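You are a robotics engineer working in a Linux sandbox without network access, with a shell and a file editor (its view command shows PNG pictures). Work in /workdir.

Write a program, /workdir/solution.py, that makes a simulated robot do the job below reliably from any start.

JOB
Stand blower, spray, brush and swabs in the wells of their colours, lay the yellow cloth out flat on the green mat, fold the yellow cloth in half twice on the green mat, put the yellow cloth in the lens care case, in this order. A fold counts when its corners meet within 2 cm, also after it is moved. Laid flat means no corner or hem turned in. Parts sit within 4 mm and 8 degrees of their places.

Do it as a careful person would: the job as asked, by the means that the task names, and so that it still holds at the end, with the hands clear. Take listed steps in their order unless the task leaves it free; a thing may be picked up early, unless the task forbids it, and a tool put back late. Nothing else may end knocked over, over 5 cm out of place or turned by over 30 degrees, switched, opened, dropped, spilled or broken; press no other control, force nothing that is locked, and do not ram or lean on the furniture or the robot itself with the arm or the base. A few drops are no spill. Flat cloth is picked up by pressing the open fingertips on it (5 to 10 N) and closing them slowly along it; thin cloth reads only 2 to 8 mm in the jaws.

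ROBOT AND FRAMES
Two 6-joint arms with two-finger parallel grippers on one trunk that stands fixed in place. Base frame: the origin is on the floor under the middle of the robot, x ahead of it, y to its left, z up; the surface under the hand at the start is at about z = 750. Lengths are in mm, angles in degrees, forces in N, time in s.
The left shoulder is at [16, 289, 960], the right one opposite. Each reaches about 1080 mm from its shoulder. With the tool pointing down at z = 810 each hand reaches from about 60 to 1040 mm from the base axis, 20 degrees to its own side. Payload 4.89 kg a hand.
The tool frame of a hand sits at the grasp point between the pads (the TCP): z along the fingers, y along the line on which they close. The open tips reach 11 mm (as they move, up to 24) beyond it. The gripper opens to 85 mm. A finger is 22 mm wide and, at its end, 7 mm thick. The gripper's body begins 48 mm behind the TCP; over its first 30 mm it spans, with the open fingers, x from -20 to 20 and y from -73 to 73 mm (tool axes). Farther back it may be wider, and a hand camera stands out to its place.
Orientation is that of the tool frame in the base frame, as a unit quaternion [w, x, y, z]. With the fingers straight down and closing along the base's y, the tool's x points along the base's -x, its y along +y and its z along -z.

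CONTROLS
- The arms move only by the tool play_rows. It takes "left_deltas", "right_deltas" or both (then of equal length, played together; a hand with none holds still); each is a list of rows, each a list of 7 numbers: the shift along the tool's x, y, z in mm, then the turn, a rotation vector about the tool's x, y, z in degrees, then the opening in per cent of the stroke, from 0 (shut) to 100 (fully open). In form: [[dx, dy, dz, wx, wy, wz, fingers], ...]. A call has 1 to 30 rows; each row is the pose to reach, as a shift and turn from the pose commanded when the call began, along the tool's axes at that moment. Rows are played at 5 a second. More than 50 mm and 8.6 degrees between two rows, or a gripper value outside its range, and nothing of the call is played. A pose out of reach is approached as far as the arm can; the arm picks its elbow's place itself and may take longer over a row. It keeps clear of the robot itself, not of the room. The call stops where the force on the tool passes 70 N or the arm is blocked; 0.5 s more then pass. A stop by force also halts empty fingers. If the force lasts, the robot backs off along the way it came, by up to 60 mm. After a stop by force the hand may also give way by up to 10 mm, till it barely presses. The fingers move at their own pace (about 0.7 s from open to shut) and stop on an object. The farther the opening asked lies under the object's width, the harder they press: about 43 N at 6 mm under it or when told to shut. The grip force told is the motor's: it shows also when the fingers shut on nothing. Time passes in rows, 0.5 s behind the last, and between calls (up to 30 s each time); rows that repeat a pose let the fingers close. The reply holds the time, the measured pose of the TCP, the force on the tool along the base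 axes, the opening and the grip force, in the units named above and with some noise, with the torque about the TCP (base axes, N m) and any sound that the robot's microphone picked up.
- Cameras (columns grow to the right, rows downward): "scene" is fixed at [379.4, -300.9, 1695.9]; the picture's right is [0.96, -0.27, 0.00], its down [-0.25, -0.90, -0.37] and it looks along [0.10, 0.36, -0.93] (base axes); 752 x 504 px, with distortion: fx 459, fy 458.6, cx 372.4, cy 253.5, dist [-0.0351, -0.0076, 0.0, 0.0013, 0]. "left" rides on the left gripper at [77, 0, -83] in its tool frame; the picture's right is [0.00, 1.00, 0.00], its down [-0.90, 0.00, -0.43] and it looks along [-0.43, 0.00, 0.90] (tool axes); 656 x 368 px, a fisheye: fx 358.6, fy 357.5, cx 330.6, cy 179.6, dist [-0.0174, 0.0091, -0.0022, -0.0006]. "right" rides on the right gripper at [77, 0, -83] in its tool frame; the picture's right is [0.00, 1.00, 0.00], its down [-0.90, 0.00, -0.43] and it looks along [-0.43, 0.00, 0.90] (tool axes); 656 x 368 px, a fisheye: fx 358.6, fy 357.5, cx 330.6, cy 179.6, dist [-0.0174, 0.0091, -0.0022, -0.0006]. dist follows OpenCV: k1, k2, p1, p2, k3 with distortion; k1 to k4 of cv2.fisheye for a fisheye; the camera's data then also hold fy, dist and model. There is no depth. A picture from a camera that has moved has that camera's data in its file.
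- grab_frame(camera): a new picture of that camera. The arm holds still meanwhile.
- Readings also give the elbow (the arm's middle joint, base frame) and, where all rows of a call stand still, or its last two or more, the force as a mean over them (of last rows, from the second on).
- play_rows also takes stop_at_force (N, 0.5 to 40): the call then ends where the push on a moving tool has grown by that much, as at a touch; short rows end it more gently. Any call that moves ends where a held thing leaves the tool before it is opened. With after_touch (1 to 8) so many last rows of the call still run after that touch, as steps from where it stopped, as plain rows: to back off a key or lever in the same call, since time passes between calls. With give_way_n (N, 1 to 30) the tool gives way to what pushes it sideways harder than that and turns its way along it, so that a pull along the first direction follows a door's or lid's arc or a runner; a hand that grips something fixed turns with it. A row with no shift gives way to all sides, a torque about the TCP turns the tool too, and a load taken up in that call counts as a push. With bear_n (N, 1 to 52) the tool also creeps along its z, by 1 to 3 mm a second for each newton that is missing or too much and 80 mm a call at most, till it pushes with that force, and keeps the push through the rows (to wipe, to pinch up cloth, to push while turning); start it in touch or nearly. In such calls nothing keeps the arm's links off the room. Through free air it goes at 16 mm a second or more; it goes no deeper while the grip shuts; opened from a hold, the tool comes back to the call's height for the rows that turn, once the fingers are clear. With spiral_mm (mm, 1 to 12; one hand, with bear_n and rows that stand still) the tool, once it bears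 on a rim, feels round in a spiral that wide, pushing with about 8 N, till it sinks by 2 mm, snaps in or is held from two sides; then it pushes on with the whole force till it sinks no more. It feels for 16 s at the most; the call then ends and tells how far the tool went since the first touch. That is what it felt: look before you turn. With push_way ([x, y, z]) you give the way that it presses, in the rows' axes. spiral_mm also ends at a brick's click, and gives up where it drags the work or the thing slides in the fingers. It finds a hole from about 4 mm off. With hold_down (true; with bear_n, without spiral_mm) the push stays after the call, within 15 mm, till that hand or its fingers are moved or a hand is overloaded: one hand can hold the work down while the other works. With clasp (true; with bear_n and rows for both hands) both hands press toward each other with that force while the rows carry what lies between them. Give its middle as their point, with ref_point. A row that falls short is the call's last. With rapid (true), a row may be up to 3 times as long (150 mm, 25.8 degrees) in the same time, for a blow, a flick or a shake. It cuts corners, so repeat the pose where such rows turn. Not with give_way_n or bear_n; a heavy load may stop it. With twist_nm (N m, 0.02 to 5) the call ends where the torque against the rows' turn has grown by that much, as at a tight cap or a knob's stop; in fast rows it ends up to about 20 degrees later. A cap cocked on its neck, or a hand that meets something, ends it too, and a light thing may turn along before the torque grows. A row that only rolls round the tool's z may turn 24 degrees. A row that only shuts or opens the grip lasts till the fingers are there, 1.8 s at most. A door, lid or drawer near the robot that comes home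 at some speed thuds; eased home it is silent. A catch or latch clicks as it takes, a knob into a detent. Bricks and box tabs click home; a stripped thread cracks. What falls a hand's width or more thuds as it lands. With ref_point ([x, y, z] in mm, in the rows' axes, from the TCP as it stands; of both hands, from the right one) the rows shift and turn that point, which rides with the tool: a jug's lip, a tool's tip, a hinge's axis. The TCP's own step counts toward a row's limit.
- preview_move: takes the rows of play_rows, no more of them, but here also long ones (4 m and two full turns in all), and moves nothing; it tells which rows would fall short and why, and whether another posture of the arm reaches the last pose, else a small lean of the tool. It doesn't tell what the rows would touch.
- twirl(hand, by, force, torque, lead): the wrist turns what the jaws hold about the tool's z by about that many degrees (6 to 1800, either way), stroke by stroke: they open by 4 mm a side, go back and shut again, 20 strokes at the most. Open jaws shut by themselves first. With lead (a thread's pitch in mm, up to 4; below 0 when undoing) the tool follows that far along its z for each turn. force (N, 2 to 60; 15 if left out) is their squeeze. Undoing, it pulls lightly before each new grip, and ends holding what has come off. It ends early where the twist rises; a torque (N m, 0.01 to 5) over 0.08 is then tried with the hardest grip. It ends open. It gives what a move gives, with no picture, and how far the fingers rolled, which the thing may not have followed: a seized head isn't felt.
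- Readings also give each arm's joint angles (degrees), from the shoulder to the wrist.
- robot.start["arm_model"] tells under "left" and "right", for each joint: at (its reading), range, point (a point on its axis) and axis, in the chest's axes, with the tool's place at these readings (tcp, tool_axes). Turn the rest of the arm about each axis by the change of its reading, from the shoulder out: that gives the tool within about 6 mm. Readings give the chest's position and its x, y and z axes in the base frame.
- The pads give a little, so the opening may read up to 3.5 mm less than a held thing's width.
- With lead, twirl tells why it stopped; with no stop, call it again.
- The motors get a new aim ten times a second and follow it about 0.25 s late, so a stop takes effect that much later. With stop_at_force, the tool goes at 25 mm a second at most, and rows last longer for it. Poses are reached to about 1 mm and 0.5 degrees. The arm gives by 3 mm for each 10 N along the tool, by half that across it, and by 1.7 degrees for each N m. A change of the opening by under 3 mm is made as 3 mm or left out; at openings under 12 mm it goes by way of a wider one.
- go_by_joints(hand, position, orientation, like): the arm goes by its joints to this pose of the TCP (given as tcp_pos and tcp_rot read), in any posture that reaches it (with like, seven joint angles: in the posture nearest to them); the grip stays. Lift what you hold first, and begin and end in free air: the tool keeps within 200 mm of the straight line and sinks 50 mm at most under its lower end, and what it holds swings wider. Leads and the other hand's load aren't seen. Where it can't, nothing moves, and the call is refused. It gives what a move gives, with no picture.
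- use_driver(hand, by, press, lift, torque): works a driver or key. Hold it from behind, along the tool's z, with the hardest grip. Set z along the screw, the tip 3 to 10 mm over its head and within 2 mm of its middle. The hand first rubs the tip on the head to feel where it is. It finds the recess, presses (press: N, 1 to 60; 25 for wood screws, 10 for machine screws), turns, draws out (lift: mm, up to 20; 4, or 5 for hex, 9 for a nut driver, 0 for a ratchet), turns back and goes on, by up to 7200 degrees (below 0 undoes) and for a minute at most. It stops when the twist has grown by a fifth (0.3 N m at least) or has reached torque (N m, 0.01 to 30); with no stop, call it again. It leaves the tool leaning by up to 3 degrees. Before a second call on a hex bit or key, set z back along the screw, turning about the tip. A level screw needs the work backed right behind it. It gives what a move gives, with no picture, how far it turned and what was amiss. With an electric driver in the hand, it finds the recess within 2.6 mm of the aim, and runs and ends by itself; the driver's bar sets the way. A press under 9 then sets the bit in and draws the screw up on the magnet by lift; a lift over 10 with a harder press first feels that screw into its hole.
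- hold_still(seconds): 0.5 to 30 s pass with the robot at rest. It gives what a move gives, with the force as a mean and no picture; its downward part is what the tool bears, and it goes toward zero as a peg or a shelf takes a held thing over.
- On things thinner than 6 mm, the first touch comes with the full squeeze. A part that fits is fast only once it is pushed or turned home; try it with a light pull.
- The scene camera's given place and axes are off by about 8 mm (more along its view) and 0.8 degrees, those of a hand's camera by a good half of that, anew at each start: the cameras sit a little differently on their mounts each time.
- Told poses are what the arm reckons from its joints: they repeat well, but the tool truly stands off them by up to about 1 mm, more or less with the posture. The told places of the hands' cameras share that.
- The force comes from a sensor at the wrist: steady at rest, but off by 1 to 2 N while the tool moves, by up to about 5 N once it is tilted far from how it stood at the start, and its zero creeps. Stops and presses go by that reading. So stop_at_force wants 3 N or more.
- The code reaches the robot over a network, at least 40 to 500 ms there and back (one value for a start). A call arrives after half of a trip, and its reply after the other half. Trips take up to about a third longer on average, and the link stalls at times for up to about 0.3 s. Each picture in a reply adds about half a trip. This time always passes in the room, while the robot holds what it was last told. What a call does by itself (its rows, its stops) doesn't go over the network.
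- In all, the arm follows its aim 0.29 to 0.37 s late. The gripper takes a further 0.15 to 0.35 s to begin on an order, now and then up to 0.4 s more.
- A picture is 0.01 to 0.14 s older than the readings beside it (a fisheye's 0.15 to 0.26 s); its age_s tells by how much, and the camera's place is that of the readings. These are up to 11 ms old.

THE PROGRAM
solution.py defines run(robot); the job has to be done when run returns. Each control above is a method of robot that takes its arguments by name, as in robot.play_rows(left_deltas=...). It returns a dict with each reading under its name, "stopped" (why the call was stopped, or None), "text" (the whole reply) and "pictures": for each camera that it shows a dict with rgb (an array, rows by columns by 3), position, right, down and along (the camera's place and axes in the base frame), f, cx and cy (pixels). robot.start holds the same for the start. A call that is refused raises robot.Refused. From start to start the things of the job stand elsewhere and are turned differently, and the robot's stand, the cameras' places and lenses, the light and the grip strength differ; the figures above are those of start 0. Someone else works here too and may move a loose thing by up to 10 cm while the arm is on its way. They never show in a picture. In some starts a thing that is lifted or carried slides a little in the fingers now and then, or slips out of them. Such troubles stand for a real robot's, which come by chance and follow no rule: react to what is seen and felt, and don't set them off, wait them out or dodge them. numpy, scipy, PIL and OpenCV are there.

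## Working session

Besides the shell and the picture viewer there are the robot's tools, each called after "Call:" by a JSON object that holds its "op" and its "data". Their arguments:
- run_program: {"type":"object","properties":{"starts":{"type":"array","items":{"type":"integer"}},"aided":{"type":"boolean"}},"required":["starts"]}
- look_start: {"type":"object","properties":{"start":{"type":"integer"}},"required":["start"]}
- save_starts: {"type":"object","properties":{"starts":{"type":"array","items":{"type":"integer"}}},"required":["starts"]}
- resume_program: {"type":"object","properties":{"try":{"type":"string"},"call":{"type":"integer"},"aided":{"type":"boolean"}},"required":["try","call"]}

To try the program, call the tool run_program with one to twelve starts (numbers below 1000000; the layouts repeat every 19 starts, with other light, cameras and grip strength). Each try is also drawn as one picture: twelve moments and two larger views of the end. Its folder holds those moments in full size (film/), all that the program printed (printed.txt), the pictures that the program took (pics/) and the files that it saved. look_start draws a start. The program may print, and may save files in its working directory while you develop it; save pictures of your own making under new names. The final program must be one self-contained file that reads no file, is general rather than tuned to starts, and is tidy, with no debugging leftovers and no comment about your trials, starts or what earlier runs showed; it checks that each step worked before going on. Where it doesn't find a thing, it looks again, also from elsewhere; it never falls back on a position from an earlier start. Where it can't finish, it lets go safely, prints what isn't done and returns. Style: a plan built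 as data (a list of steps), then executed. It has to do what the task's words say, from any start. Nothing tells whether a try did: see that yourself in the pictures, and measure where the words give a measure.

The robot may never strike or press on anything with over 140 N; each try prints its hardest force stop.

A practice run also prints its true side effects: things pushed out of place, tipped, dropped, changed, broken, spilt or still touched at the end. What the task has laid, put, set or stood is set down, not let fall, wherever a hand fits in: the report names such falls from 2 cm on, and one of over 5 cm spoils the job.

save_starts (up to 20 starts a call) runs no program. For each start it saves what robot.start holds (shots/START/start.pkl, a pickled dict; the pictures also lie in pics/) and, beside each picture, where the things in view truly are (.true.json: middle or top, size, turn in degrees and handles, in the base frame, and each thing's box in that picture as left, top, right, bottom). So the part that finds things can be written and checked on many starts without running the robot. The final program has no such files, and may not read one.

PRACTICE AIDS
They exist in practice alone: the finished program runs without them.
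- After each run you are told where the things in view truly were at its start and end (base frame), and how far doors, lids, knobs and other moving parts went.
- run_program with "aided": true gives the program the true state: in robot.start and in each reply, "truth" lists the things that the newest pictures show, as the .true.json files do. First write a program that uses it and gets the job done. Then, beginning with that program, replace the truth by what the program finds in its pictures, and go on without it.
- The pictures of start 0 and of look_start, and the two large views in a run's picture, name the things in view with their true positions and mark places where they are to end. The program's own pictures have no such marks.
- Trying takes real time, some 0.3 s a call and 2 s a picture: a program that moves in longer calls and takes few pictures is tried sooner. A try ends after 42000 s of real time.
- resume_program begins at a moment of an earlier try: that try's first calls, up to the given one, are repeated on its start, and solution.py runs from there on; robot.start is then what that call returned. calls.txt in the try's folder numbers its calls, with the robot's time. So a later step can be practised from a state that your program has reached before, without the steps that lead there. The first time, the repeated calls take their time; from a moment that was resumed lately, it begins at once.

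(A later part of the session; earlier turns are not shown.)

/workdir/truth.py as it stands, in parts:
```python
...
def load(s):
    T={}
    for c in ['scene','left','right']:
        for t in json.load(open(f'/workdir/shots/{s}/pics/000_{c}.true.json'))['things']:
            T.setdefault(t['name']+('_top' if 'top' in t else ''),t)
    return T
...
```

```bash
cd /workdir; cat dev/src/20_vision.py
```

```text
# ---------------------------------------------------------------- colours

# Hue range (0 to 180, may wrap), least saturation, least brightness.
COLOURS = {
    'wood': (170, 15, 45, 30),
    'orange': (5, 18, 120, 70),
    'yellow': (18, 36, 70, 45),
    'green': (40, 88, 70, 25),
    'blue': (98, 120, 80, 35),
    'purple': (128, 158, 70, 30),
}


def is_colour(rgb, name):
    low, high, saturation, brightness = COLOURS[name]
    h, s, v = cv2.split(cv2.cvtColor(rgb, cv2.COLOR_RGB2HSV))
    hue = (h >= low) & (h <= high) if low < high else (h >= low) | (h <= high)
    return hue & (s >= saturation) & (v >= brightness)


def ramp(x, low, high):
    return np.clip((x - low) / (high - low), 0, 1).astype(np.float32)


def likeness(rgb, name):
    """How much each pixel looks like the paint of an item or of its well, 0 to 1."""
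    soft = cv2.GaussianBlur(rgb, (0, 0), 0.7)
    r, g, b = np.moveaxis(soft.astype(np.float32) + 4, -1, 0)
    top = np.maximum(np.maximum(r, g), b)
    colourless = ramp((top - np.minimum(np.minimum(r, g), b)) / top, 0.42, 0.25)
    if name == 'plain':
        return colourless
    if name == 'dark':
        return ramp(r / np.median(r), 0.75, 0.45)
    if name == 'orange':
        return is_colour(soft, name) * ramp((g - b) / top, 0.15, 0.27)
    if name == 'green':
        return is_colour(soft, name) * ramp(b / g, 0.67, 0.57)
    return is_colour(soft, name).astype(np.float32)


def largest_patch(mask):
    labels, count = ndimage.label(mask)
    return labels == 1 + np.argmax(np.bincount(labels.ravel())[1:]) if count else mask


def climb(score, start, steps):
    """The nearest maximum of a score."""
    start = np.asarray(start, float)
    found = minimize(lambda x: -score(x), start, method='Nelder-Mead',
                     options={'initial_simplex': np.vstack([start, start + np.diag(steps)]),
                              'xatol': 0.03, 'fatol': 1e-4})
    return found.x, -found.fun


def grid(*ranges):
    """All combinations of (half width, step) offsets."""
    axes = [np.arange(-half, half + step / 2, step) for half, step in ranges]
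    return np.stack(np.meshgrid(*axes, indexing='ij'), -1).reshape(-1, len(axes))


# ---------------------------------------------------------------- the mat

MAT_SIZE = np.array([296.0, 320.0])
Spot = namedtuple('Spot', 'middle angle')


def find_mat(views, near, half):
    """The mat, placed by its near, far and right edges; the case may cover its left part."""
    plans = [Plan(view, near, half, MAT_Z, 2.0) for view in views]
    green = np.any([is_colour(p.rgb, 'green') & p.seen for p in plans], axis=0)
    patch = largest_patch(ndimage.binary_opening(green, np.ones((9, 9))))
    if patch.sum() * 4 < 0.3 * MAT_SIZE.prod():
        return None
    points = plans[0].xy[patch & ~ndimage.binary_erosion(patch)]
    angle = min(np.arange(-20, 20.1, 0.25),
                key=lambda a: np.ptp(turned(points, -a)[:, 0]) - np.percentile(turned(points - points.mean(0), -a)[:, 1], 1)
                + np.percentile(turned(points - points.mean(0), -a)[:, 1], 12))
    x, y = turned(points, -angle).T
    if abs(np.ptp(x) - MAT_SIZE[0]) > 25:
        return None
    middle = [(x.min() + x.max()) / 2, np.percentile(y, 6) - 1 + MAT_SIZE[1] / 2]
    return Spot(turned(middle, angle), float(angle))


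# ---------------------------------------------------------------- the items

# parts: (colour, [(height, radius), ...]) from the foot up; well: place in the case's own axes.
Item = namedtuple('Item', 'name colour parts width grip_height well well_radius')
ITEMS = (
    Item('blower', 'orange', [('orange', [(0, 17), (20, 17), (32, 22), (52, 22), (68, 8)]),
                              ('dark', [(68, 6.5), (98, 2)])], 44, 56, (-68, 98.3), 20),
    Item('spray', 'blue', [('blue', [(0, 15), (58, 15)]),
                           ('plain', [(58, 9), (68, 9), (68.1, 6.5), (83, 6.5)])], 30, 53, (-18, 98.3), 18),
    Item('brush', 'green', [('green', [(0, 11), (48, 11)]), (None, [(48, 8.5), (60, 8.5)]),
                            ('plain', [(60, 8), (78, 11.5), (88, 6)])], 22, 50, (27, 98.3), 14),
    Item('swabs', 'purple', [('purple', [(0, 13), (62, 13)]),
                             ('plain', [(62, 14), (74, 14)])], 26, 48, (71, 98.3), 16),
)
CIRCLE = np.array([unit(a) for a in range(0, 360, 6)])


def item_height(item):
    return item.parts[-1][1][-1][0]


def slices(item):
    """Height, radius and part number of thin slices of an item."""
    rows = []
    for number, (_, profile) in enumerate(item.parts):
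        heights, radii = np.array(profile, float).T
        for h in np.linspace(heights[0], heights[-1], int(np.ptp(heights) / 2) + 1):
            rows.append((h, np.interp(h, heights, radii), number))
    return np.array(rows).T


def discs(item, eye, foot):
    """An upright item's slices as the eye throws them on the level of its foot."""
    heights, radii, numbers = slices(item)
    gain = (eye[2] - foot[2]) / (eye[2] - foot[2] - heights)
    return eye[:2] + (foot[:2] - eye[:2]) * gain[:, None], radii * gain, numbers.astype(int)


def outline(middles, radii):
    """Points and outward normals round a union of discs."""
    points = middles[:, None] + radii[:, None, None] * CIRCLE
    depth = (radii - norm(points[:, :, None] - middles)).max(axis=2)
    points, normals = points[depth < 0.02], np.broadcast_to(CIRCLE, points.shape)[depth < 0.02]
    _, keep = np.unique(np.round(points / 2.5), axis=0, return_index=True)
    return points[keep], normals[keep]


def item_scores(view, item, feet):
    """For each foot place, how well the colours show the item upright there; and the share of it in view."""
    feet = np.asarray(feet, float)
    maps = {c: likeness(view.rgb, c) for c, _ in item.parts if c}
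    clear = (view.clear * ~is_colour(view.rgb, 'yellow')).astype(np.float32)
    away = feet[:, :2] - view.eye[:2]
    distances = norm(away)
    along = away / np.maximum(distances, 1e-6)[:, None]
    across = along[:, ::-1] * [-1, 1]
    scores, shares = np.zeros(len(feet)), np.zeros(len(feet))
    bands = np.round(distances / 20)
    for band in np.unique(bands):
        chosen = np.flatnonzero(bands == band)
        foot = at(view.eye[:2] + [distances[chosen].mean(), 0], feet[0, 2])
        middles, radii, numbers = discs(item, view.eye, foot)
        middles = middles - foot[:2]
        rim, normals = outline(middles, radii)
        cells = grid((2 * radii.max() + middles[-1, 0], 3.0), (radii.max(), 3.0))
        inside = norm(cells[:, None] - middles) < radii
        owner = np.where(inside, numbers, -1).max(axis=1)

        def mean_of(image, local, most):
            local = local[np.linspace(0, len(local) - 1, min(most, len(local))).astype(int)]
            xy = (feet[chosen, None, :2] + local[:, :1] * along[chosen, None] + local[:, 1:] * across[chosen, None])
            points = np.dstack([xy, np.full(xy.shape[:2], feet[0, 2])])
            seen = view.sample(clear, points)
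            return (view.sample(image, points) * seen).sum(axis=1) / np.maximum(seen.sum(axis=1), 1), seen.mean(axis=1)

        body = cells[owner == 0] if (owner == 0).sum() > 5 else rim
        head_colour = item.parts[-1][0]
        in_body, share = mean_of(maps[item.colour], body, 50)
        round_body, _ = mean_of(maps[item.colour], rim + 4 * normals, 40)
        in_head, _ = mean_of(maps[head_colour], cells[owner == len(item.parts) - 1], 25)
        scores[chosen] = (in_body - round_body) * (0.4 + 0.6 * in_head)
        shares[chosen] = share
    return scores, shares


def edge_score(view, item, foot):
    """A score of the sideways shift of an upright item: the colour step across its outline."""
    plan = Plan(view, foot, 230, foot[2], 0.75)
    logs = np.log(cv2.GaussianBlur(plan.rgb.astype(np.float32), (0, 0), 0.8) + 12)
    layers = [logs[..., 1] * 0.7, (logs[..., 0] - logs[..., 1]) * 1.5, (logs[..., 1] - logs[..., 2]) * 1.5]
    middles, radii, _ = discs(item, view.eye, foot)
    rim, normals = outline(middles, radii)
    nearest = np.abs(norm(rim[:, None] - middles) - radii).argmin(axis=1)
    gain = (radii / slices(item)[1])[nearest, None]
    keep = plan.read(ndimage.binary_erosion(plan.seen, iterations=6) * 1.0, rim) > 0.9
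    rim, normals, gain = rim[keep], normals[keep], gain[keep]

    def score(shift):
        points = rim + gain * np.asarray(shift)[..., None, :]
        steps = [plan.read(layer, points + 1.2 * normals) - plan.read(layer, points - 1.2 * normals) for layer in layers]
        return np.sqrt(np.sqrt(np.square(steps).sum(axis=0))).sum(axis=-1) / 60
    return score


def find_item(views, item, near, half, level=TABLE_Z, exclude=None):
    """Where an item stands upright, or None."""
    def best_of(places):
        feet = np.column_stack([places, np.full(len(places), level)])
        scores, shares = np.moveaxis(np.array([item_scores(v, item, feet) for v in views]), 1, 0)
        weights = ramp(shares, 0.3, 0.7)
        total = (scores * weights).sum(axis=0) / np.maximum(weights.sum(axis=0), 1)
        return places[total.argmax()], total.max()

    places = np.asarray(near) + grid((half, 4.0), (half, 4.0))
    if exclude is not None:
        places = places[~exclude(places)]
    place, score = best_of(places)
    place, score = best_of(place + grid((6, 1.0), (6, 1.0)))
    note('item', item.name, place, score)
    if score < 0.25:
        return None
    edges = [edge_score(v, item, at(place, level)) for v in views]
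    shifts = grid((4, 1.0), (4, 1.0))
    start = shifts[sum(edge(shifts) for edge in edges).argmax()]
    return place + climb(lambda x: sum(edge(x) for edge in edges), start, [0.5, 0.5])[0]


# ---------------------------------------------------------------- the case

CASE_SIZE = np.array([200.0, 275.0])
CASE_TOP_Z, WELL_TOP_Z, CASE_FLOOR_Z = 779.0, 772.0, 755.0
TRAY_MIDDLE, TRAY_SIZE = np.array([0.0, -38.0]), np.array([194.0, 193.0])
CASE_WALLS = [((-98.5, -136), (-98.5, 136)), ((98.5, -136), (98.5, 136)), ((-98.5, -136), (98.5, -136)),
              ((-98.5, 136), (98.5, 136)), ((-98.5, 60), (98.5, 60))]


def on_case(case, local):
    return case.middle + turned(local, case.angle)


def ridge_score(view, points, normals, z, width):
    """A score of the case's place: how much brighter than their sides the given thin rims are."""
    image = np.log(cv2.GaussianBlur(view.rgb.astype(np.float32).sum(axis=2), (0, 0), 0.8) + 30)
    local = points + np.array([0, -width, width])[:, None, None] * normals
    clear = cv2.erode(view.clear, np.ones((5, 5)), borderValue=0)

    def score(x):
        xy = turned(local, x[2]) + x[:2]
        uv = view.project(np.dstack([xy, np.full(xy.shape[:2], z + (x[3] if len(x) > 3 else 0))]))
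        index = [uv[..., 1], uv[..., 0]]
        rim, one, other = ndimage.map_coordinates(image, index, order=1, mode='nearest')
        seen = ndimage.map_coordinates(clear, index, order=0).all(axis=0)
        return (np.tanh(2 * rim - one - other) * seen).sum() / len(points)
    return score


def wall_score(view):
    points = np.concatenate([np.linspace(a, b, 40) for a, b in CASE_WALLS])
    normals = np.concatenate([[(1, 0) if a[0] == b[0] else (0, 1)] * 40 for a, b in CASE_WALLS])
    return ridge_score(view, points, normals, CASE_TOP_Z, 3.5)


def ring_score(view, items):
    points = np.concatenate([item.well + item.well_radius * CIRCLE for item in items])
    return ridge_score(view, points, np.concatenate([CIRCLE] * len(items)), WELL_TOP_Z, 2.6)


def find_case(views, near, half):
    """The case, by its grey shape and the colours of its wells, then by the rims of its walls."""
    step = 4.0
    plans = [Plan(view, near, half + 200, WELL_TOP_Z + 4, step / 2) for view in views]
    seen = np.maximum(sum(p.seen.astype(np.float32) for p in plans), 1)

    def merged(maps, size):
        return cv2.blur(sum(m * p.seen for m, p in zip(maps, plans)).astype(np.float32) / seen, (size, size))

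    grey = merged([2 * likeness(p.rgb, 'plain') - 1 for p in plans], 5)
    paints = [merged([likeness(p.rgb, item.colour) for p in plans], 19) for item in ITEMS]
    body = grid((88, 44), (125, 25))
    body = body[body[:, 1] < 60]
    edge = np.concatenate([np.linspace(a, b, 6, endpoint=False) for a, b in
                           zip(box_corners(0, CASE_SIZE + 34), np.roll(box_corners(0, CASE_SIZE + 34), 1, axis=0))])
    margin, size = int(200 / (step / 2)), len(grey)

    def shifted(image, local, angle):
        rows, cols = np.round(turned(local, angle) / (step / 2)).astype(int) + margin
        return image[rows:rows + size - 2 * margin:2, cols:cols + size - 2 * margin:2]

    best = (-np.inf, None)
    for angle in np.arange(0, 360, 4.0):
        shape = (sum(shifted(grey, p, angle) for p in body) / len(body)
                 - sum(shifted(grey, p, angle) for p in edge) / len(edge))
        colour = sum(np.minimum(shifted(paint, item.well, angle), 0.3) for paint, item in zip(paints, ITEMS))
        total = (shape + colour) * (colour > 0.35)
        index = np.unravel_index(total.argmax(), total.shape)
        if total[index] > best[0]:
            best = (total[index], np.array([*plans[0].xy[margin + 2 * index[0], margin + 2 * index[1]], angle]))
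    if best[0] < 1.2:
        return None
    rims = [score for view in views for score in (wall_score(view), ring_score(view, ITEMS))]

    def score(x):
        return sum(rim(x) for rim in rims) / len(views)

    guess = best[1]
    for offsets in (grid((24, 3), (9, 3), (3, 1.5)), grid((3, 1), (3, 1), (1.5, 0.5))):
        guess = max(guess + np.column_stack([turned(offsets[:, :2], guess[2]), offsets[:, 2]]), key=score)
    guess, height = climb(score, guess, [0.5, 0.5, 0.3])
    note('case', guess, best[0], height)
    return Spot(guess[:2], wrap(guess[2])) if height > 0.15 else None


def find_well(view, case, item, empty):
    """From close by: the case as its bright rims show it, set by the item's own well; None if they are elsewhere."""
    rings, walls, own = ring_score(view, empty), wall_score(view), ring_score(view, [item])
    guess = np.array([*case.middle, case.angle])
    guess = max(guess + grid((6, 1), (6, 1), (0, 1)), key=lambda x: rings(x) + walls(x))
    guess, _ = climb(lambda x: rings(x) + walls(x), [*guess, 0], [0.5, 0.5, 0.3, 1.0])
    shift, height = climb(lambda x: own([*(guess[:2] + x), *guess[2:]]), [0, 0], [0.4, 0.4])
    note('well', guess, shift, height)
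    return Spot(guess[:2] + shift, wrap(guess[2])) if height > 0.25 and norm(shift) < 2.5 else None


# ---------------------------------------------------------------- the cloth

CLOTH_SIDE = 246.0
SPACING = 2.0       # between the points of an outline

# inward: heading of the bisector into the cloth; rise: how far two views of it differ, nil where it lies flat.
Corner = namedtuple('Corner', 'tip inward angle rise index')
# outline: anticlockwise from above; middle, size, angle: the smallest rectangle round it.
Cloth = namedtuple('Cloth', 'outline corners area middle size angle')


def cross(a, b):
    return a[..., 0] * b[..., 1] - a[..., 1] * b[..., 0]


def area_of(outline):
    return cross(outline, np.roll(outline, -1, axis=0)).sum() / 2


def line_through(points):
    """A point and the direction of the best line through points."""
    middle = points.mean(axis=0)
    way = np.linalg.svd(points - middle, full_matrices=False)[2][0]
    return middle, way * np.sign(way @ (points[-1] - points[0]))


def meeting(a, b):
    return a[0] + a[1] * cross(b[0] - a[0], b[1]) / cross(a[1], b[1])


def yellow_patch(plan):
    yellow = ndimage.binary_opening(is_colour(cv2.GaussianBlur(plan.rgb, (0, 0), 0.8), 'yellow'), np.ones((3, 3)))
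    return ndimage.binary_fill_holes(largest_patch(yellow & plan.seen))


def outline_of(plan, patch):
    contours, _ = cv2.findContours(patch.astype(np.uint8), cv2.RETR_EXTERNAL, cv2.CHAIN_APPROX_NONE)
    points = ndimage.gaussian_filter1d(plan.place(contours[0][:, 0]), 1.5, axis=0, mode='wrap')
    points = points if area_of(points) > 0 else points[::-1]
    points = np.vstack([points, points[:1]])
    along = np.concatenate([[0], np.cumsum(norm(np.diff(points, axis=0)))])
    return np.column_stack([np.interp(np.arange(0, along[-1], SPACING), along, c) for c in points.T])


def corners_of(outline, rises):
    """The pointed places of an outline."""
    before, after = outline - np.roll(outline, 9, axis=0), np.roll(outline, -9, axis=0) - outline
    turns = np.degrees(np.arctan2(cross(before, after), (before * after).sum(axis=1)))
    rises = ndimage.uniform_filter1d(rises, 31, mode='wrap')
    corners = []
    for index in np.flatnonzero((turns > 35) & (turns == ndimage.maximum_filter1d(turns, 15, mode='wrap'))):
        one, two = (line_through(outline.take(index + way * np.arange(2, 17), axis=0, mode='wrap')) for way in (1, -1))
        angle = wrap(heading(two[1]) - heading(one[1]), 180)
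        if 20 < angle < 150:
            tip = meeting(one, two)
            tip = tip if norm(tip - outline[index]) < 5 else outline[index]
            corners.append(Corner(tip, heading(one[1]) + angle / 2, angle, rises[index], index))
    return corners


def find_cloth(views, near, level=MAT_Z, whole=True, half=300):
    """The cloth as far as the views agree on it; with `whole`, None unless each shows all of it."""
    plans = [Plan(view, near, half, level + 2) for view in views]
    patches = [yellow_patch(plan) for plan in plans]
    if whole and any((patch & ~ndimage.binary_erosion(plan.seen, iterations=3)).any() for plan, patch in zip(plans, patches)):
        return None
    common = largest_patch(np.all(patches, axis=0))
    if common.sum() < 3000:
        return None
    outline = outline_of(plans[0], common)
    rises = plans[0].read(ndimage.distance_transform_edt(np.any(patches, axis=0)), outline) - 1
    middle, size, angle = cv2.minAreaRect(outline.astype(np.float32))
    size = size[::-1] if abs(wrap(angle, 0, 180)) > 45 else size
    return Cloth(outline, corners_of(outline, rises), common.sum(), np.array(middle), np.array(size), wrap(angle, 0, 90))


def corner_near(cloth, xy, within):
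    corners = [c for c in (cloth.corners if cloth else []) if norm(c.tip - xy) < within]
    return min(corners, key=lambda c: norm(c.tip - xy), default=None)


def is_flat(cloth):
    """Four square corners, a full side apart: no corner or hem is turned in."""
    tips = np.array([c.tip for c in cloth.corners if abs(c.angle - 90) < 16]).reshape(-1, 2)
    sides = norm(tips - np.roll(tips, 1, axis=0))
    return len(tips) == 4 and np.abs(sides - CLOTH_SIDE).max() < 11 and cloth.area > 0.94 * CLOTH_SIDE ** 2
```

```bash
cd /workdir; ls runs | tail -40; ls runs/018_start88 | head -80; cat runs/018_start88/calls.txt | tail -5; grep -n "STATE" runs/018_start88/log.txt runs/018_start86/log.txt runs/018_start76/log.txt; cat shots/0/*true.json | head -c 3000
```

```text
017_start68
017_start74
018_start76
018_start77
018_start78
018_start80
018_start81
018_start84
018_start86
018_start88
018_start90
018_start91
018_start92
018_start93
019_start100
019_start103
019_start105
019_start107
019_start109
019_start110
019_start111
019_start112
019_start95
019_start96
019_start97
019_start99
020_start0
021_start0
022_start114
022_start115
022_start116
022_start119
022_start120
022_start121
022_start122
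022_start123
022_start124
022_start125
022_start126
022_start130
calls.txt
film
film.png
log.txt
pics
printed.txt
solution.py
state_flat.pkl
state_packet.pkl
state_room.pkl
state_strip.pkl
v014_left.pkl
v017_right.pkl
v028_left.pkl
v029_right.pkl
v042_left.pkl
v043_right.pkl
v045_left.pkl
v046_right.pkl
v059_left.pkl
v060_right.pkl
v067_scene.pkl
v073_scene.pkl
v080_scene.pkl
v087_scene.pkl
v089_left.pkl
v090_right.pkl
v103_left.pkl
v104_right.pkl
v111_scene.pkl
v117_scene.pkl
v124_scene.pkl
v131_scene.pkl
v133_left.pkl
v134_right.pkl
v147_left.pkl
v148_right.pkl
v150_left.pkl
v151_right.pkl
v164_left.pkl
v165_right.pkl
v167_left.pkl
v168_right.pkl
v170_left.pkl
v171_right.pkl
v174_right.pkl
v179_right.pkl
v183_right.pkl
v185_right.pkl
v190_left.pkl
v191_right.pkl
v194_left.pkl
v196_left.pkl
v201_left.pkl
v205_left.pkl
v212_left.pkl
v213_right.pkl
v216_left.pkl
v218_left.pkl
v223_left.pkl
v227_left.pkl
v234_left.pkl
v235_right.pkl
v238_left.pkl
v240_left.pkl
236 556.8 s play_rows
237 559.9 s play_rows
238 560.1 s grab_frame
239 562.3 s play_rows
240 562.7 s grab_frame
runs/018_start88/log.txt:16:[14 41.7|207] STATE room
runs/018_start88/log.txt:189:[148 358.8|2975] STATE flat
runs/018_start88/log.txt:212:[165 395.9|3250] STATE strip
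runs/018_start88/log.txt:253:[191 446.4|3683] STATE packet
runs/018_start86/log.txt:16:[14 44.1|208] STATE room
runs/018_start86/log.txt:139:[106 302.9|2874] STATE flat
runs/018_start86/log.txt:162:[123 344.6|3140] STATE strip
runs/018_start86/log.txt:228:[168 432.8|3805] STATE packet
runs/018_start76/log.txt:34:[29 71.8|315] STATE room
runs/018_start76/log.txt:142:[112 273.9|2157] STATE flat
runs/018_start76/log.txt:165:[129 314.5|2560] STATE strip
runs/018_start76/log.txt:206:[155 369.1|2985] STATE packetcat: 'shots/0/*true.json': No such file or directory
```

```bash
cd /workdir; for s in 119 121 122; do echo == $s; grep -n -A14 "STATE flat" runs/022_start$s/log.txt | cut -c1-260; done; echo; grep -n -A24 "STATE flat" runs/018_start88/log.txt | cut -c1-240
```

```text
== 119
182:[138 381.6|3008] STATE flat
183-[138 381.6|3008] TRUE flat [[757, 175, 753], [525, 167, 753], [527, -70, 755], [759, -68, 753]] open 0.99 top 770.0 sides [232.0, 237.0, 232.0, 243.0]
184-[139 387.5|3022] move None {} ('left', array([639.8, 156.8, 819.5]), array([-0.2,  0.1,  0.4]), 34.5) ('right', array([643.3, -55.4, 819.6]), array([ 0.2, -1.9,  0.3]), 33.9)
185-[140 389.2|3029] move None {} ('left', array([639.3, 157.3, 781.5]), array([-0.3,  0.2,  0.6]), 34.5) ('right', array([643.8, -55.6, 781.7]), array([ 0. , -1.4,  0.8]), 33.9)
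186-[141 391.6|3047] move None {'bear_n': 7} ('left', array([639.6, 157. , 776.5]), array([-1.9,  1.1,  7.4]), 34.8) ('right', array([644. , -55.8, 776.6]), array([-1.2, -2.4,  7.4]), 33.9)
187-[142 395.1|3089] move None {'bear_n': 7} ('left', array([639.5, 157.1, 777.4]), array([-1.6,  0.8,  6.7]), 0.0) ('right', array([643.7, -55.6, 777.3]), array([-0.8, -2.2,  6.5]), 0.0)
188-[143 396.5|3105] move stopped in row 3 (left hand): the held thing left the tool; the commanded pose is now the measured one {} ('left', array([639.4, 157.1, 788.2]), array([-0.4,  0.1,  0.1]), 0.0) ('right', array([643.6, -55.4, 787.9]), array([ 0. , -1.7
189-[144 397.9|3112] move None {} ('left', array([639.6, 157.1, 778.9]), array([0.4, 0.3, 0.3]), 0.0) ('right', array([643.8, -55.5, 778.4]), array([ 0.4, -1.1,  0.2]), 0.0)
190-[145 400.5|3134] move None {} ('left', array([639.7, 157.1, 778.8]), array([0. , 0.4, 0.5]), 39.9) ('right', array([643.8, -55.5, 778.7]), array([ 0.2, -1.1,  0.5]), 39.9)
191-[146 402.3|3144] move None {} ('left', array([639.5, 157.2, 848.9]), array([-0.2,  0.1,  0. ]), 39.9) ('right', array([643.7, -55.6, 848.9]), array([ 0.1, -0.9, -0.8]), 39.9)
192-[146 402.3|3144] Traceback (most recent call last):
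193-  File "solution.py", line 1976, in run
194-    save_state(b, 'flat'); drape(b); save_state(b, 'strip')
195-                           ~~~~~^^^
196-  File "solution.py", line 1867, in drape
== 121
181:[135 303.9|2365] STATE flat
182-[135 303.9|2365] TRUE flat [[425, -120, 753], [418, 119, 753], [649, 121, 757], [657, -119, 753]] open 0.93 top 768.0 sides [239.0, 231.0, 240.0, 232.0]
183-[136 307.9|2374] move None {} ('left', array([533.8, 105.2, 819.5]), array([0. , 0.1, 0.2]), 34.0) ('right', array([ 540. , -103.5,  819.7]), array([-0.2, -0.2,  0.1]), 34.0)
184-[137 309.2|2378] move None {} ('left', array([534.8, 105. , 782.3]), array([-0.1,  0.2,  0.6]), 34.0) ('right', array([ 540.4, -103.6,  781.7]), array([-0.5, -0.2,  0.2]), 34.0)
185-[138 311.1|2390] move None {'bear_n': 7} ('left', array([534.8, 105. , 776.7]), array([-1. ,  0.3,  5.5]), 34.5) ('right', array([ 540.2, -103.8,  776.4]), array([-0.2, -0.5,  5.7]), 34.5)
186-[139 318.2|2463] move None {'bear_n': 7} ('left', array([534.6, 104.5, 777.7]), array([0.2, 0.1, 3. ]), 0.0) ('right', array([ 540.6, -103.3,  777. ]), array([-2.8, -1.6, 12.9]), 0.0)
187-[140 319.0|2471] move stopped in row 3 (left hand): the held thing left the tool; the commanded pose is now the measured one {} ('left', array([534.6, 104.5, 788.6]), array([ 0.3,  0. , -0.7]), 0.0) ('right', array([ 540.4, -103.4,  788.5]), array([ 0.5,  
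188-[141 319.9|2478] move None {} ('left', array([535. , 104.4, 779.3]), array([ 0. , -0.1,  0.4]), 0.0) ('right', array([ 540.3, -103.3,  779.2]), array([-0.2, -0.2,  0.5]), 0.0)
189-[142 321.8|2492] move None {} ('left', array([535. , 104.5, 779.2]), array([0. , 0.1, 0.3]), 40.0) ('right', array([ 540.3, -103.3,  779.2]), array([-0.2, -0.3,  0.2]), 40.0)
190-[143 323.1|2496] move None {} ('left', array([534.5, 104.7, 848.8]), array([-0.2,  0. , -0.5]), 40.0) ('right', array([ 540.3, -103.3,  849.2]), array([ 0.5,  0.1, -0.5]), 40.0)
191-[143 323.1|2496] Traceback (most recent call last):
192-  File "solution.py", line 1976, in run
193-    save_state(b, 'flat'); drape(b); save_state(b, 'strip')
194-                           ~~~~~^^^
195-  File "solution.py", line 1867, in drape
== 122
166:[126 287.8|2244] STATE flat
167-[126 287.8|2244] TRUE flat [[375, -51, 753], [622, -64, 753], [630, 164, 757], [409, 195, 753]] open 0.93 top 768.0 sides [247.0, 228.0, 223.0, 248.0]
168-[127 291.9|2254] move None {} ('left', array([518.6, 164.7, 819.6]), array([-0.2,  0.3, -0.6]), 34.0) ('right', array([499. , -44.6, 819.1]), array([-0.4,  0.5,  0.2]), 34.0)
169-[128 293.3|2260] move None {} ('left', array([518.9, 164.5, 782. ]), array([-0.1,  0.2, -0.2]), 34.0) ('right', array([499.1, -44.6, 781.1]), array([-0.4,  0.2, -0.1]), 34.0)
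170-[129 295.2|2272] move None {'bear_n': 7} ('left', array([518.8, 164.6, 776.3]), array([-1. ,  0.3,  7.5]), 34.4) ('right', array([499. , -44.6, 776.4]), array([-0.3,  1.4,  7. ]), 34.0)
171-[130 303.0|2341] move None {'bear_n': 7} ('left', array([518.5, 164.4, 777.1]), array([0.9, 0.9, 1.5]), 0.0) ('right', array([499. , -44. , 777.2]), array([-0.5,  0.9,  6.9]), 2.4)
172-[131 303.9|2349] move stopped in row 3 (left hand): the held thing left the tool; the commanded pose is now the measured one {} ('left', array([519.2, 165.1, 789.2]), array([ 0.5,  0.4, -0.7]), 0.0) ('right', array([498.4, -44.6, 787.5]), array([-0.3,  0.3
173-[132 304.9|2357] move None {} ('left', array([518.7, 164.9, 778.9]), array([-0.4,  0.3, -1. ]), 0.0) ('right', array([498.1, -44.6, 779.3]), array([-0.1, -0.2,  0.3]), 2.4)
174-[133 306.8|2368] move None {} ('left', array([518.7, 164.9, 778.9]), array([-0.6,  0.4, -0.7]), 40.0) ('right', array([498.1, -44.6, 779.3]), array([ 0. , -0.5,  0.3]), 40.4)
175-[134 308.4|2373] move None {} ('left', array([519.1, 165.3, 849. ]), array([ 0.7,  0.5, -0.7]), 40.0) ('right', array([498.3, -44.5, 849.1]), array([-0.2, -0.3, -0.6]), 40.4)
176-[134 308.4|2373] Traceback (most recent call last):
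177-  File "solution.py", line 1976, in run
178-    save_state(b, 'flat'); drape(b); save_state(b, 'strip')
179-                           ~~~~~^^^
180-  File "solution.py", line 1867, in drape

189:[148 358.8|2975] STATE flat
190-[149 363.7|2984] move None {} ('left', array([547.4, 212.1, 904.5]), array([-0.2, -0.5,  0.1]), 40.0) ('right', array([543.3,  -2.2, 904. ]), array([0.1, 0.7, 0.3]), 40.0)
191-[150 363.7|2986] view left
192-[151 363.7|2989] view right
193-[152 366.1|2993] move None {} ('left', array([547.5, 212.3, 819.4]), array([ 0.1, -0.4, -0.6]), 40.0) ('right', array([546.3,  -1.5, 819.4]), array([0.1, 0.8, 0.7]), 40.0)
194-[153 367.6|2998] move None {} ('left', array([547.8, 212.3, 781.6]), array([-0.3, -0.9,  0.2]), 40.0) ('right', array([545.8,  -2. , 781.5]), array([-0.4,  0.5, -0.6]), 40.0)
195-[154 369.7|3011] move None {'bear_n': 7} ('left', array([548.2, 212.2, 776. ]), array([-1.6,  0.2,  7.6]), 40.0) ('right', array([546.2,  -1.5, 776.2]), array([-1.8, -0.5,  7.7]), 40.0)
196-[155 377.2|3077] move None {'bear_n': 7} ('left', array([546.9, 212. , 778.1]), array([ 0.2, -0.5,  1.4]), 2.4) ('right', array([546.6,  -1.5, 778.2]), array([1.2, 0.5, 6.4]), 2.8)
197-[156 378.6|3094] move None {} ('left', array([547.1, 212.2, 789.9]), array([ 0.2, -1.1, -0.9]), 2.4) ('right', array([546.2,  -1.7, 788.8]), array([-0.7,  0.5, -0.2]), 2.4)
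198-[156 378.6|3094] PINCH [2.4, 2.8] [2.4, 2.4]
199-[157 380.5|3114] move None {} ('left', array([547. , 212.5, 904.6]), array([-0.1, -0.7, -0.8]), 2.4) ('right', array([546.5,  -2.1, 903.5]), array([-0.2,  0.8, -0.8]), 2.4)
200-[158 383.2|3142] move None {} ('left', array([436.4, 217.1, 898.9]), array([ 0.5, -0.2, -0.8]), 2.4) ('right', array([436.3,   2.7, 898.4]), array([-0.4, -0.1,  0. ]), 2.4)
201-[159 387.0|3185] move None {} ('left', array([594.5, 212.5, 787.3]), array([0.5, 0. , 0.1]), 2.4) ('right', array([592.8,  -1. , 785.6]), array([-0.6,  0.7,  0.6]), 2.8)
202-[160 388.1|3199] move None {} ('left', array([594.9, 212.6, 779.9]), array([ 0.6, -0.7,  1.1]), 2.4) ('right', array([593.2,  -1. , 778.7]), array([0.1, 0.2, 3.8]), 2.4)
203-[161 390.2|3222] move None {} ('left', array([595. , 212.6, 778.8]), array([ 0.2, -1.2,  0.3]), 30.4) ('right', array([593.5,  -1. , 778. ]), array([0.9, 1.3, 3. ]), 29.6)
204-[162 391.6|3233] move None {} ('left', array([594.1, 213. , 848.9]), array([-0.2, -1.1, -0.8]), 30.4) ('right', array([593.5,  -1.1, 846.9]), array([-0.1,  1.1,  0.1]), 29.6)
205-[163 395.9|3245] move None {} ('left', array([ 486.1,  233.6, 1117.3]), array([-0.5, -0.2,  0.1]), 85.2) ('right', array([ 487.2,  -28. , 1116. ]), array([ 0.3,  0.8, -0.2]), 85.2)
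206-[164 395.9|3248] view left
207-[165 395.9|3250] view right
208-[165 395.9|3250] TRUE seen [[486, 229, 754], [484, -10, 756], [488, -16, 753], [490, 231, 754]] open 0.5 top 766.0 sides [239.0, 8.0, 247.0, 4.0]
209-[165 395.9|3250] outline area 0.52 [546.7  107.36] [129.81 249.26] -0.3 [([485, -16], 93, 0.4, 2), ([610, -16], 90, 1.6, 122), ([612, 226], 94, 1.5, 122), ([486, 232], 89, 0.8, 3)]
210-[165 395.9|3250] TRUE fold1 [[486, 229, 754], [484, -10, 756], [488, -16, 753], [490, 231, 754]] open 0.5 top 766.0 sides [239.0, 8.0, 247.0, 4.0]
211-[165 395.9|3250] GAPS fold1 [239, 245, 4, 8, 241, 247]
212-[165 395.9|3250] STATE strip
213-[166 399.7|3260] move None {} ('left', array([458.9, 256.7, 818.5]), array([0.2, 0. , 0.1]), 85.2) ('right', array([457.4, -41.4, 819. ]), array([0.2, 0. , 0.2]), 85.2)
```

```bash
cd /workdir/dev; cat it.py; cat mock.py | head -60; ls ../shots/0 ../shots/0/pics; python3 -c "
import json;d=json.load(open('../shots/0/pics/'+[f for f in __import__('os').listdir('../shots/0/pics') if 'scene.true' in f][0]));
d=d if isinstance(d,list) else d.get('things',d)
for t in d: print(str(t)[:330])"
```

```text
# it.py RUN START [from to]: per view, true place of the held/nearest item relative to the hand
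import pickle,glob,sys,numpy as np,os
run,s=sys.argv[1:3]; lo,hi=(int(sys.argv[3]),int(sys.argv[4])) if len(sys.argv)>3 else (0,9999)
names={'orange air blower':(-68,98.3),'blue spray bottle':(-18,98.3),'green lens brush':(27,98.3),'purple swab tube':(71,98.3)}
for f in sorted(glob.glob(f'/workdir/runs/{run}_start{s}/v*.pkl')):
    n=int(os.path.basename(f)[1:].split('_')[0])
    if not lo<=n<=hi: continue
    d=pickle.load(open(f,'rb')); cam=f.split('_')[-1][:-4]
    if cam=='scene' or not d['truth']: continue
    pos=d['aim'][cam][0]
    T={t['name']:t for t in d['truth'] if 'centre' in t}
    out=f"{n} {cam[0]} {pos.round().astype(int).tolist()} y{d['aim'][cam][1]:.0f} w{d['gap']:.1f}"
    c=T.get('lens care case')
    if c: out+=f" case {c['centre'][:2]} {c['yaw']:.0f}"
    for k in names:
        if k in T and (np.linalg.norm(np.array(T[k]['centre'])[:2]-pos[:2])<35 or T[k]['tilt']>6):
            out+=f" | {k.split()[1]} d{(np.array(T[k]['centre'])-pos).round().astype(int).tolist()} t{T[k]['tilt']} z{T[k]['foot_top_z']}"
    print(out)
import sys, os; sys.path.insert(0,'/workdir'); sys.path.insert(0,'/workdir/dev')
os.makedirs('/tmp/mock_start%s'%(sys.argv[1] if len(sys.argv)>1 else 0),exist_ok=True); os.chdir('/tmp/mock_start%s'%(sys.argv[1] if len(sys.argv)>1 else 0))
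import lib; from lib import *
st=pickle.load(open('/workdir/shots/7/start.pkl','rb'))
CAM=np.array([[0,1,0],[-.9026,0,-.4305],[-.4305,0,.9026]]).T
class Mock:
    class Refused(Exception): pass
    def __init__(s,shapes,readings):
        s.start={**st,**readings}; s.r={k:v for k,v in s.start.items() if k!='pictures'}; s.shapes=shapes; s.t=0; s.held=False
    def pose(s,h):
        w,x,y,z=s.r[h+'_tcp_rot']; return np.array(s.r[h+'_tcp_pos'],float),Rot.from_quat([x,y,z,w])
    def play_rows(s,**k):
        stopped=None
        for h in HANDS:
            rows=k.get(h+'_deltas')
            if not rows: continue
            assert 1<=len(rows)<=30
            p,R=s.pose(h); last=(np.zeros(3),Rot.identity())
            if 'stop_at_force' in k: rows=rows[:max(len(rows)//5,1)]; stopped='touch'
            for r in rows:
                q=Rot.from_rotvec(r[3:6],degrees=True)
                assert norm(r[:3]-last[0])<=50 and np.degrees((last[1].inv()*q).magnitude())<=8.6,(r,last)
                last=(np.array(r[:3]),q)
            p=p+R.apply(last[0]); R=R*last[1]; g=rows[-1][6]*.85
            if 'bear_n' in k: p[2]=777
            if p[2]<772: print('LOW',h,p)
            if g==0: s.held=True
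            if g>0 and s.held and s.r[h+'_width']<3: s.held=False; s.shapes=s.shapes[1:] or s.shapes
            x,y,z,w=R.as_quat(); s.r.update({h+'_tcp_pos':p.tolist(),h+'_tcp_rot':[w,x,y,z],h+'_width':max(g,2.)})
        s.t+=len(k.get("left_deltas") or k["right_deltas"])*.2+.7
        return {**s.r,'stopped':stopped,'text':'','time_s':s.t}
    def grab_frame(s,camera):
        pic=dict(st['pictures'][camera])
        if camera!='scene':
            p,R=s.pose(camera); pic['position']=p+R.apply([77,0,-83]); A=R.as_matrix()@CAM
            pic['right'],pic['down'],pic['along']=A.T
        v=View(pic); H,W=v.rgb.shape[:2]; px=np.stack(np.meshgrid(np.arange(W),np.arange(H)),-1).reshape(-1,2)
        xy=v.on_level(px,754); im=np.zeros((H*W,3),np.uint8)+[110,50,35]
        im[box_distance(xy,[544,10],MAT_SIZE)<0]=[70,140,95]
        poly=s.shapes[0]
        if s.held and len(s.shapes)==3: poly=box_corners([545,55],[124,150],2)
        im=im.reshape(H,W,3).astype(np.uint8)
        if len(poly)==4: poly=np.concatenate([np.linspace(a,b,30) for a,b in zip(poly,np.roll(poly,-1,0))])
        uv=v.project(np.column_stack([poly,np.full(len(poly),754)])); uv=uv[uv[:,0]>-999]
        if len(uv): cv2.fillPoly(im,[np.int32(uv*16)],(230,185,50),shift=4)
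        pic['rgb']=im
        return {'pictures':{camera:pic},'time_s':s.t}
def rec(n):
    d=pickle.load(open(f'/workdir/runs/{n}_right.pkl','rb')); t=[x for x in d['truth'] if x['name']=='yellow cloth'][0]; m=[x for x in d['truth'] if x['name']=='green mat'][0]
    return find_cloth([View(d['pic'],d['mount'])],t['centre'][:2]).outline[::2]-m['top'][:2]+[544,10]
if __name__=='__main__':
    shapes=[rec('007_start64/v106'),rec('007_start64/v117'),rec('007_start49/v161'),rec('007_start73/v178'),rec('007_start64/v137')+[0,20],box_corners([545,5],[124,246],2),box_corners([545,66],[128,130],2),box_corners([550,290],[128,130],-19)]
    path='/workdir/runs/007_start64/state_room.pkl'
    b=load_state(Spy(Mock(shapes,pickle.load(open(path,'rb'))['readings'])),path); b.rig.mounts={}
    lib.locate_case=lambda bench,hand,view=None: bench.case
    for f in (lay_flat,fold_once,fold_again,pack): f(b); print('done',f.__name__,DEV['t'])
    hang_out(b,b.cloth,0); b.cloth=see_cloth(b,b.cloth.middle); give_up_hold(b); print(search_cloth(b))
../shots/0:
pics
start.pkl

../shots/0/pics:
000_left.json
000_left.png
000_left.true.json
000_right.json
000_right.png
000_right.true.json
000_scene.json
000_scene.png
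000_scene.true.json
{'name': 'lens care case', 'centre': [581.0, 244.0, 766.0], 'size': [200.0, 275.0, 28.0], 'yaw': -1.0, 'tilt': 1, 'foot_top_z': [750.0, 781.0], 'box': [338, 115, 449, 234]}
{'name': 'orange air blower', 'centre': [425.0, -238.0, 799.0], 'size': [44.0, 44.0, 98.0], 'yaw': 104.0, 'tilt': 0, 'foot_top_z': [750.0, 848.0], 'box': [372, 380, 394, 404]}
{'name': 'blue spray bottle', 'centre': [510.0, -295.0, 791.0], 'size': [30.0, 30.0, 83.0], 'yaw': 121.0, 'tilt': 0, 'foot_top_z': [750.0, 833.0], 'box': [425, 401, 444, 419]}
{'name': 'green lens brush', 'centre': [509.0, -173.0, 794.0], 'size': [23.0, 23.0, 88.0], 'yaw': -173.0, 'tilt': 0, 'foot_top_z': [750.0, 838.0], 'box': [408, 338, 423, 357]}
{'name': 'purple swab tube', 'centre': [445.0, -330.0, 787.0], 'size': [28.0, 28.0, 74.0], 'yaw': 134.0, 'tilt': 0, 'foot_top_z': [750.0, 824.0], 'box': [399, 430, 416, 447]}
{'name': 'yellow cloth', 'centre': [618.0, -223.0, 764.0], 'corners': [[720.0, -211.0, 751.0], [588.0, -128.0, 754.0], [543.0, -328.0, 751.0], [633.0, -334.0, 758.0]], 'top_z': 800.0, 'own_corners': [[629.0, -134.0, 751.0], [566.0, -193.0, 751.0], [543.0, -328.0, 751.0], [720.0, -211.0, 751.0]], 'lies_open': 0.39, 'box': [438, 3
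{'name': 'green mat', 'top': [544.0, 60.0, 752.0], 'size': [320.0, 296.0], 'yaw': -90.0}
{'name': 'lens care case', 'top': [580.0, 206.0, 757.0], 'size': [188.0, 188.0], 'yaw': -1.0}
{'name': 'tilt foot', 'centre': [826.0, -306.0, 857.0], 'size': [18.0, 18.0, 18.0], 'yaw': -78.0, 'tilt': 0, 'foot_top_z': [848.0, 866.0]}
{'name': 'lens cap', 'centre': [783.0, -383.0, 822.0], 'size': [90.0, 90.0, 8.0], 'yaw': -78.0, 'tilt': 90, 'foot_top_z': [777.0, 867.0], 'box': [601, 417, 614, 439]}
{'name': 'focus ring', 'centre': [792.0, -381.0, 822.0], 'handles': [[793.0, -381.0, 822.0]], 'moves': 'turns', 'axis': [-0.98, -0.22, 0.0], 'pivot': [799.0, -380.0, 822.0], 'now': 20.0, 'shut_open': [0.0, 120.0], 'box': [609, 416, 619, 435]}
{'name': 'rubber foot', 'centre': [831.0, -172.0, 868.0], 'size': [10.0, 10.0, 5.0], 'yaw': -78.0, 'tilt': 0, 'foot_top_z': [865.0, 870.0], 'box': [576, 292, 583, 298]}
{'name': 'rubber foot', 'centre': [880.0, -395.0, 868.0], 'size': [10.0, 10.0, 5.0], 'yaw': -78.0, 'tilt': 0, 'foot_top_z': [865.0, 870.0], 'box': [653, 404, 660, 408]}
{'name': 'projector', 'centre': [917.0, -270.0, 810.0], 'size': [320.0, 281.0, 120.0], 'yaw': -78.0, 'tilt': 0, 'foot_top_z': [750.0, 870.0], 'box': [525, 244, 737, 446]}
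{'name': 'console power button', 'centre': [824.0, 107.0, 788.0], 'handles': [[822.0, 107.0, 788.0]], 'moves': 'slides', 'axis': [1.0, 0.0, 0.0], 'now': -0.0, 'shut_open': [0.0, 2.0]}
{'name': 'dust filter', 'centre': [915.0, -125.0, 817.0], 'size': [7.0, 51.0, 74.0], 'yaw': -78.0, 'tilt': 0, 'foot_top_z': [780.0, 855.0], 'handles': [[915.0, -125.0, 852.0]], 'box': [593, 259, 616, 273]}
```

```bash
cd /workdir; grep -h -n "left the tool" runs/017_*/log.txt runs/00[1-6]_*/log.txt | wc -l; for d in runs/017_*; do echo $d $(grep -E "depth|spiral \[|spiral [0-9-]|left the tool|stands" $d/log.txt | head -22 | sed -E 's/^\[([0-9]+) [^]]*\] /\1:/; s/move stopped in row [0-9]+ \((left|right) hand\): the held thing left the tool.*/SLIP/; s/(spiral [-0-9.]+ \[[^]]*\]).*/\1/; s/ +/ /g' | tr '\n' '|'); done
```

```text
10
runs/017_start0 23:depth 2.7|24:spiral 16.1 [ -6.62 2.9 -25.1 ]|28:stands [-5.66 2.8 ]|30:stands [0.83 2.43]|42:depth 3.3|43:spiral 16.9 [ -0.96 1.43 -25.9 ]|47:stands [0.11 0.04]|58:depth 16.3|62:stands [-1.75 2.88]|73:depth 3.3|74:spiral 16.8 [ -7.57 4.73 -25.8 ]|78:stands [-3.22 2.88]|
runs/017_start16 23:depth 17.2|27:stands [-3.68 0.53]|35:SLIP|136:depth 6.0|137:spiral 19.3 [ 6.53 3.95 -28.3 ]|141:stands [5.47 5.95]|143:stands [-2.39 4.82]|
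runs/017_start21 35:depth 14.3|39:stands [-3.71 0.07]|51:depth 16.0|55:stands [-0.44 0.12]|66:depth 16.3|70:stands [ 2.74 -0.25]|96:depth 5.1|97:spiral 18.0 [ 2.36 -3.14 -27. ]|101:stands [ 1.41 -3.29]|151:SLIP|
runs/017_start27 23:depth 14.9|27:stands [ 0.05 -0.35]|38:depth 10.8|39:spiral 11.0 [ 2.25 1.54 -20. ]|44:depth 11.2|45:spiral 11.5 [ 0.58 -3.69 -20.5 ]|50:depth 7.1|51:spiral 6.9 [ 0.12 -5.98 -15.9 ]|71:depth 16.9|75:stands [ 0.07 -0.49]|86:depth 15.3|90:stands [ 0.02 -1.59]|102:depth 15.3|106:stands [1.39 7.06]|108:stands [-2.01 -6.36]|213:SLIP|224:SLIP|
runs/017_start32 23:depth 15.9|27:stands [-3.21 -0.83]|51:depth 18.3|55:stands [0.55 0.82]|79:depth 18.3|83:stands [2.35 1.09]|94:depth 16.3|98:stands [-5.26 4.77]|100:stands [-2.63 -3.56]|
runs/017_start44 23:depth 2.4|24:spiral 16.6 [ 0.11 0.34 -25.6 ]|28:stands [ 1.18 -0.07]|52:depth 3.4|53:spiral 17.7 [ -5.8 -2.56 -26.7 ]|57:stands [-5.36 -3.08]|59:stands [ 2.88 -0.42]|83:depth -0.5|84:spiral 14.6 [ -0.49 1.07 -23.6 ]|88:stands [1.45 2.44]|112:depth 1.8|113:spiral 16.5 [ -0.67 1.11 -25.5 ]|117:stands [0.35 1.11]|
runs/017_start48 20:SLIP|35:SLIP|115:depth 6.1|116:spiral 19.3 [ -0.43 0.23 -28.3 ]|120:stands [-1.63 -0.67]|131:depth 15.7|135:stands [ 0.13 -0.53]|159:depth 19.0|163:stands [-1.02 -0.66]|198:SLIP|
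runs/017_start5 23:depth 16.6|27:stands [0.97 0.71]|38:depth 16.7|42:stands [-1.05 -0.07]|53:depth -21.3|54:spiral -19.7 [ 1.63 5.02 10.7 ]|63:depth -18.9|64:spiral -17.0 [-2.55 -0.65 8. ]|66:SLIP|
runs/017_start53 23:depth 17.1|27:stands [-3.45 -1.84]|51:depth 18.9|55:stands [-0.78 -0.66]|67:depth 17.7|71:stands [1.28 0.34]|82:depth 16.6|86:stands [-9.13 -5.69]|88:stands [-0.3 -5.64]|154:SLIP|
runs/017_start61 23:depth 16.8|27:stands [1.05 0.44]|40:depth 17.1|44:stands [-0.88 -0.9 ]|55:depth 16.5|59:stands [-0.56 -2.25]|71:depth 17.9|75:stands [-0.89 -0.02]|
runs/017_start68 23:depth 15.4|27:stands [-0.64 1.1 ]|51:depth 17.6|55:stands [-0.43 0.65]|67:depth 14.1|71:stands [-0.95 -5.74]|73:stands [1.74 1.57]|84:depth -0.4|85:spiral 14.1 [ -0.34 -2.27 -23.1 ]|89:stands [0.22 1.47]|
runs/017_start74 32:depth 1.1|33:spiral 15.9 [ -4.77 -7.64 -24.9 ]|37:stands [-4.49 -7.53]|39:stands [1.11 0.29]|51:depth 1.8|52:spiral 15.8 [ 0.56 0.15 -24.8 ]|56:stands [-1.14 0.01]|67:depth 2.0|68:spiral 16.2 [ 1.45 -0.05 -25.2 ]|72:stands [-0.43 -1.68]|83:depth 4.2|84:spiral 17.2 [ -7.74 0.17 -26.2 ]|88:stands [-8.54 0.46]|90:stands [-0.33 2.38]|
```

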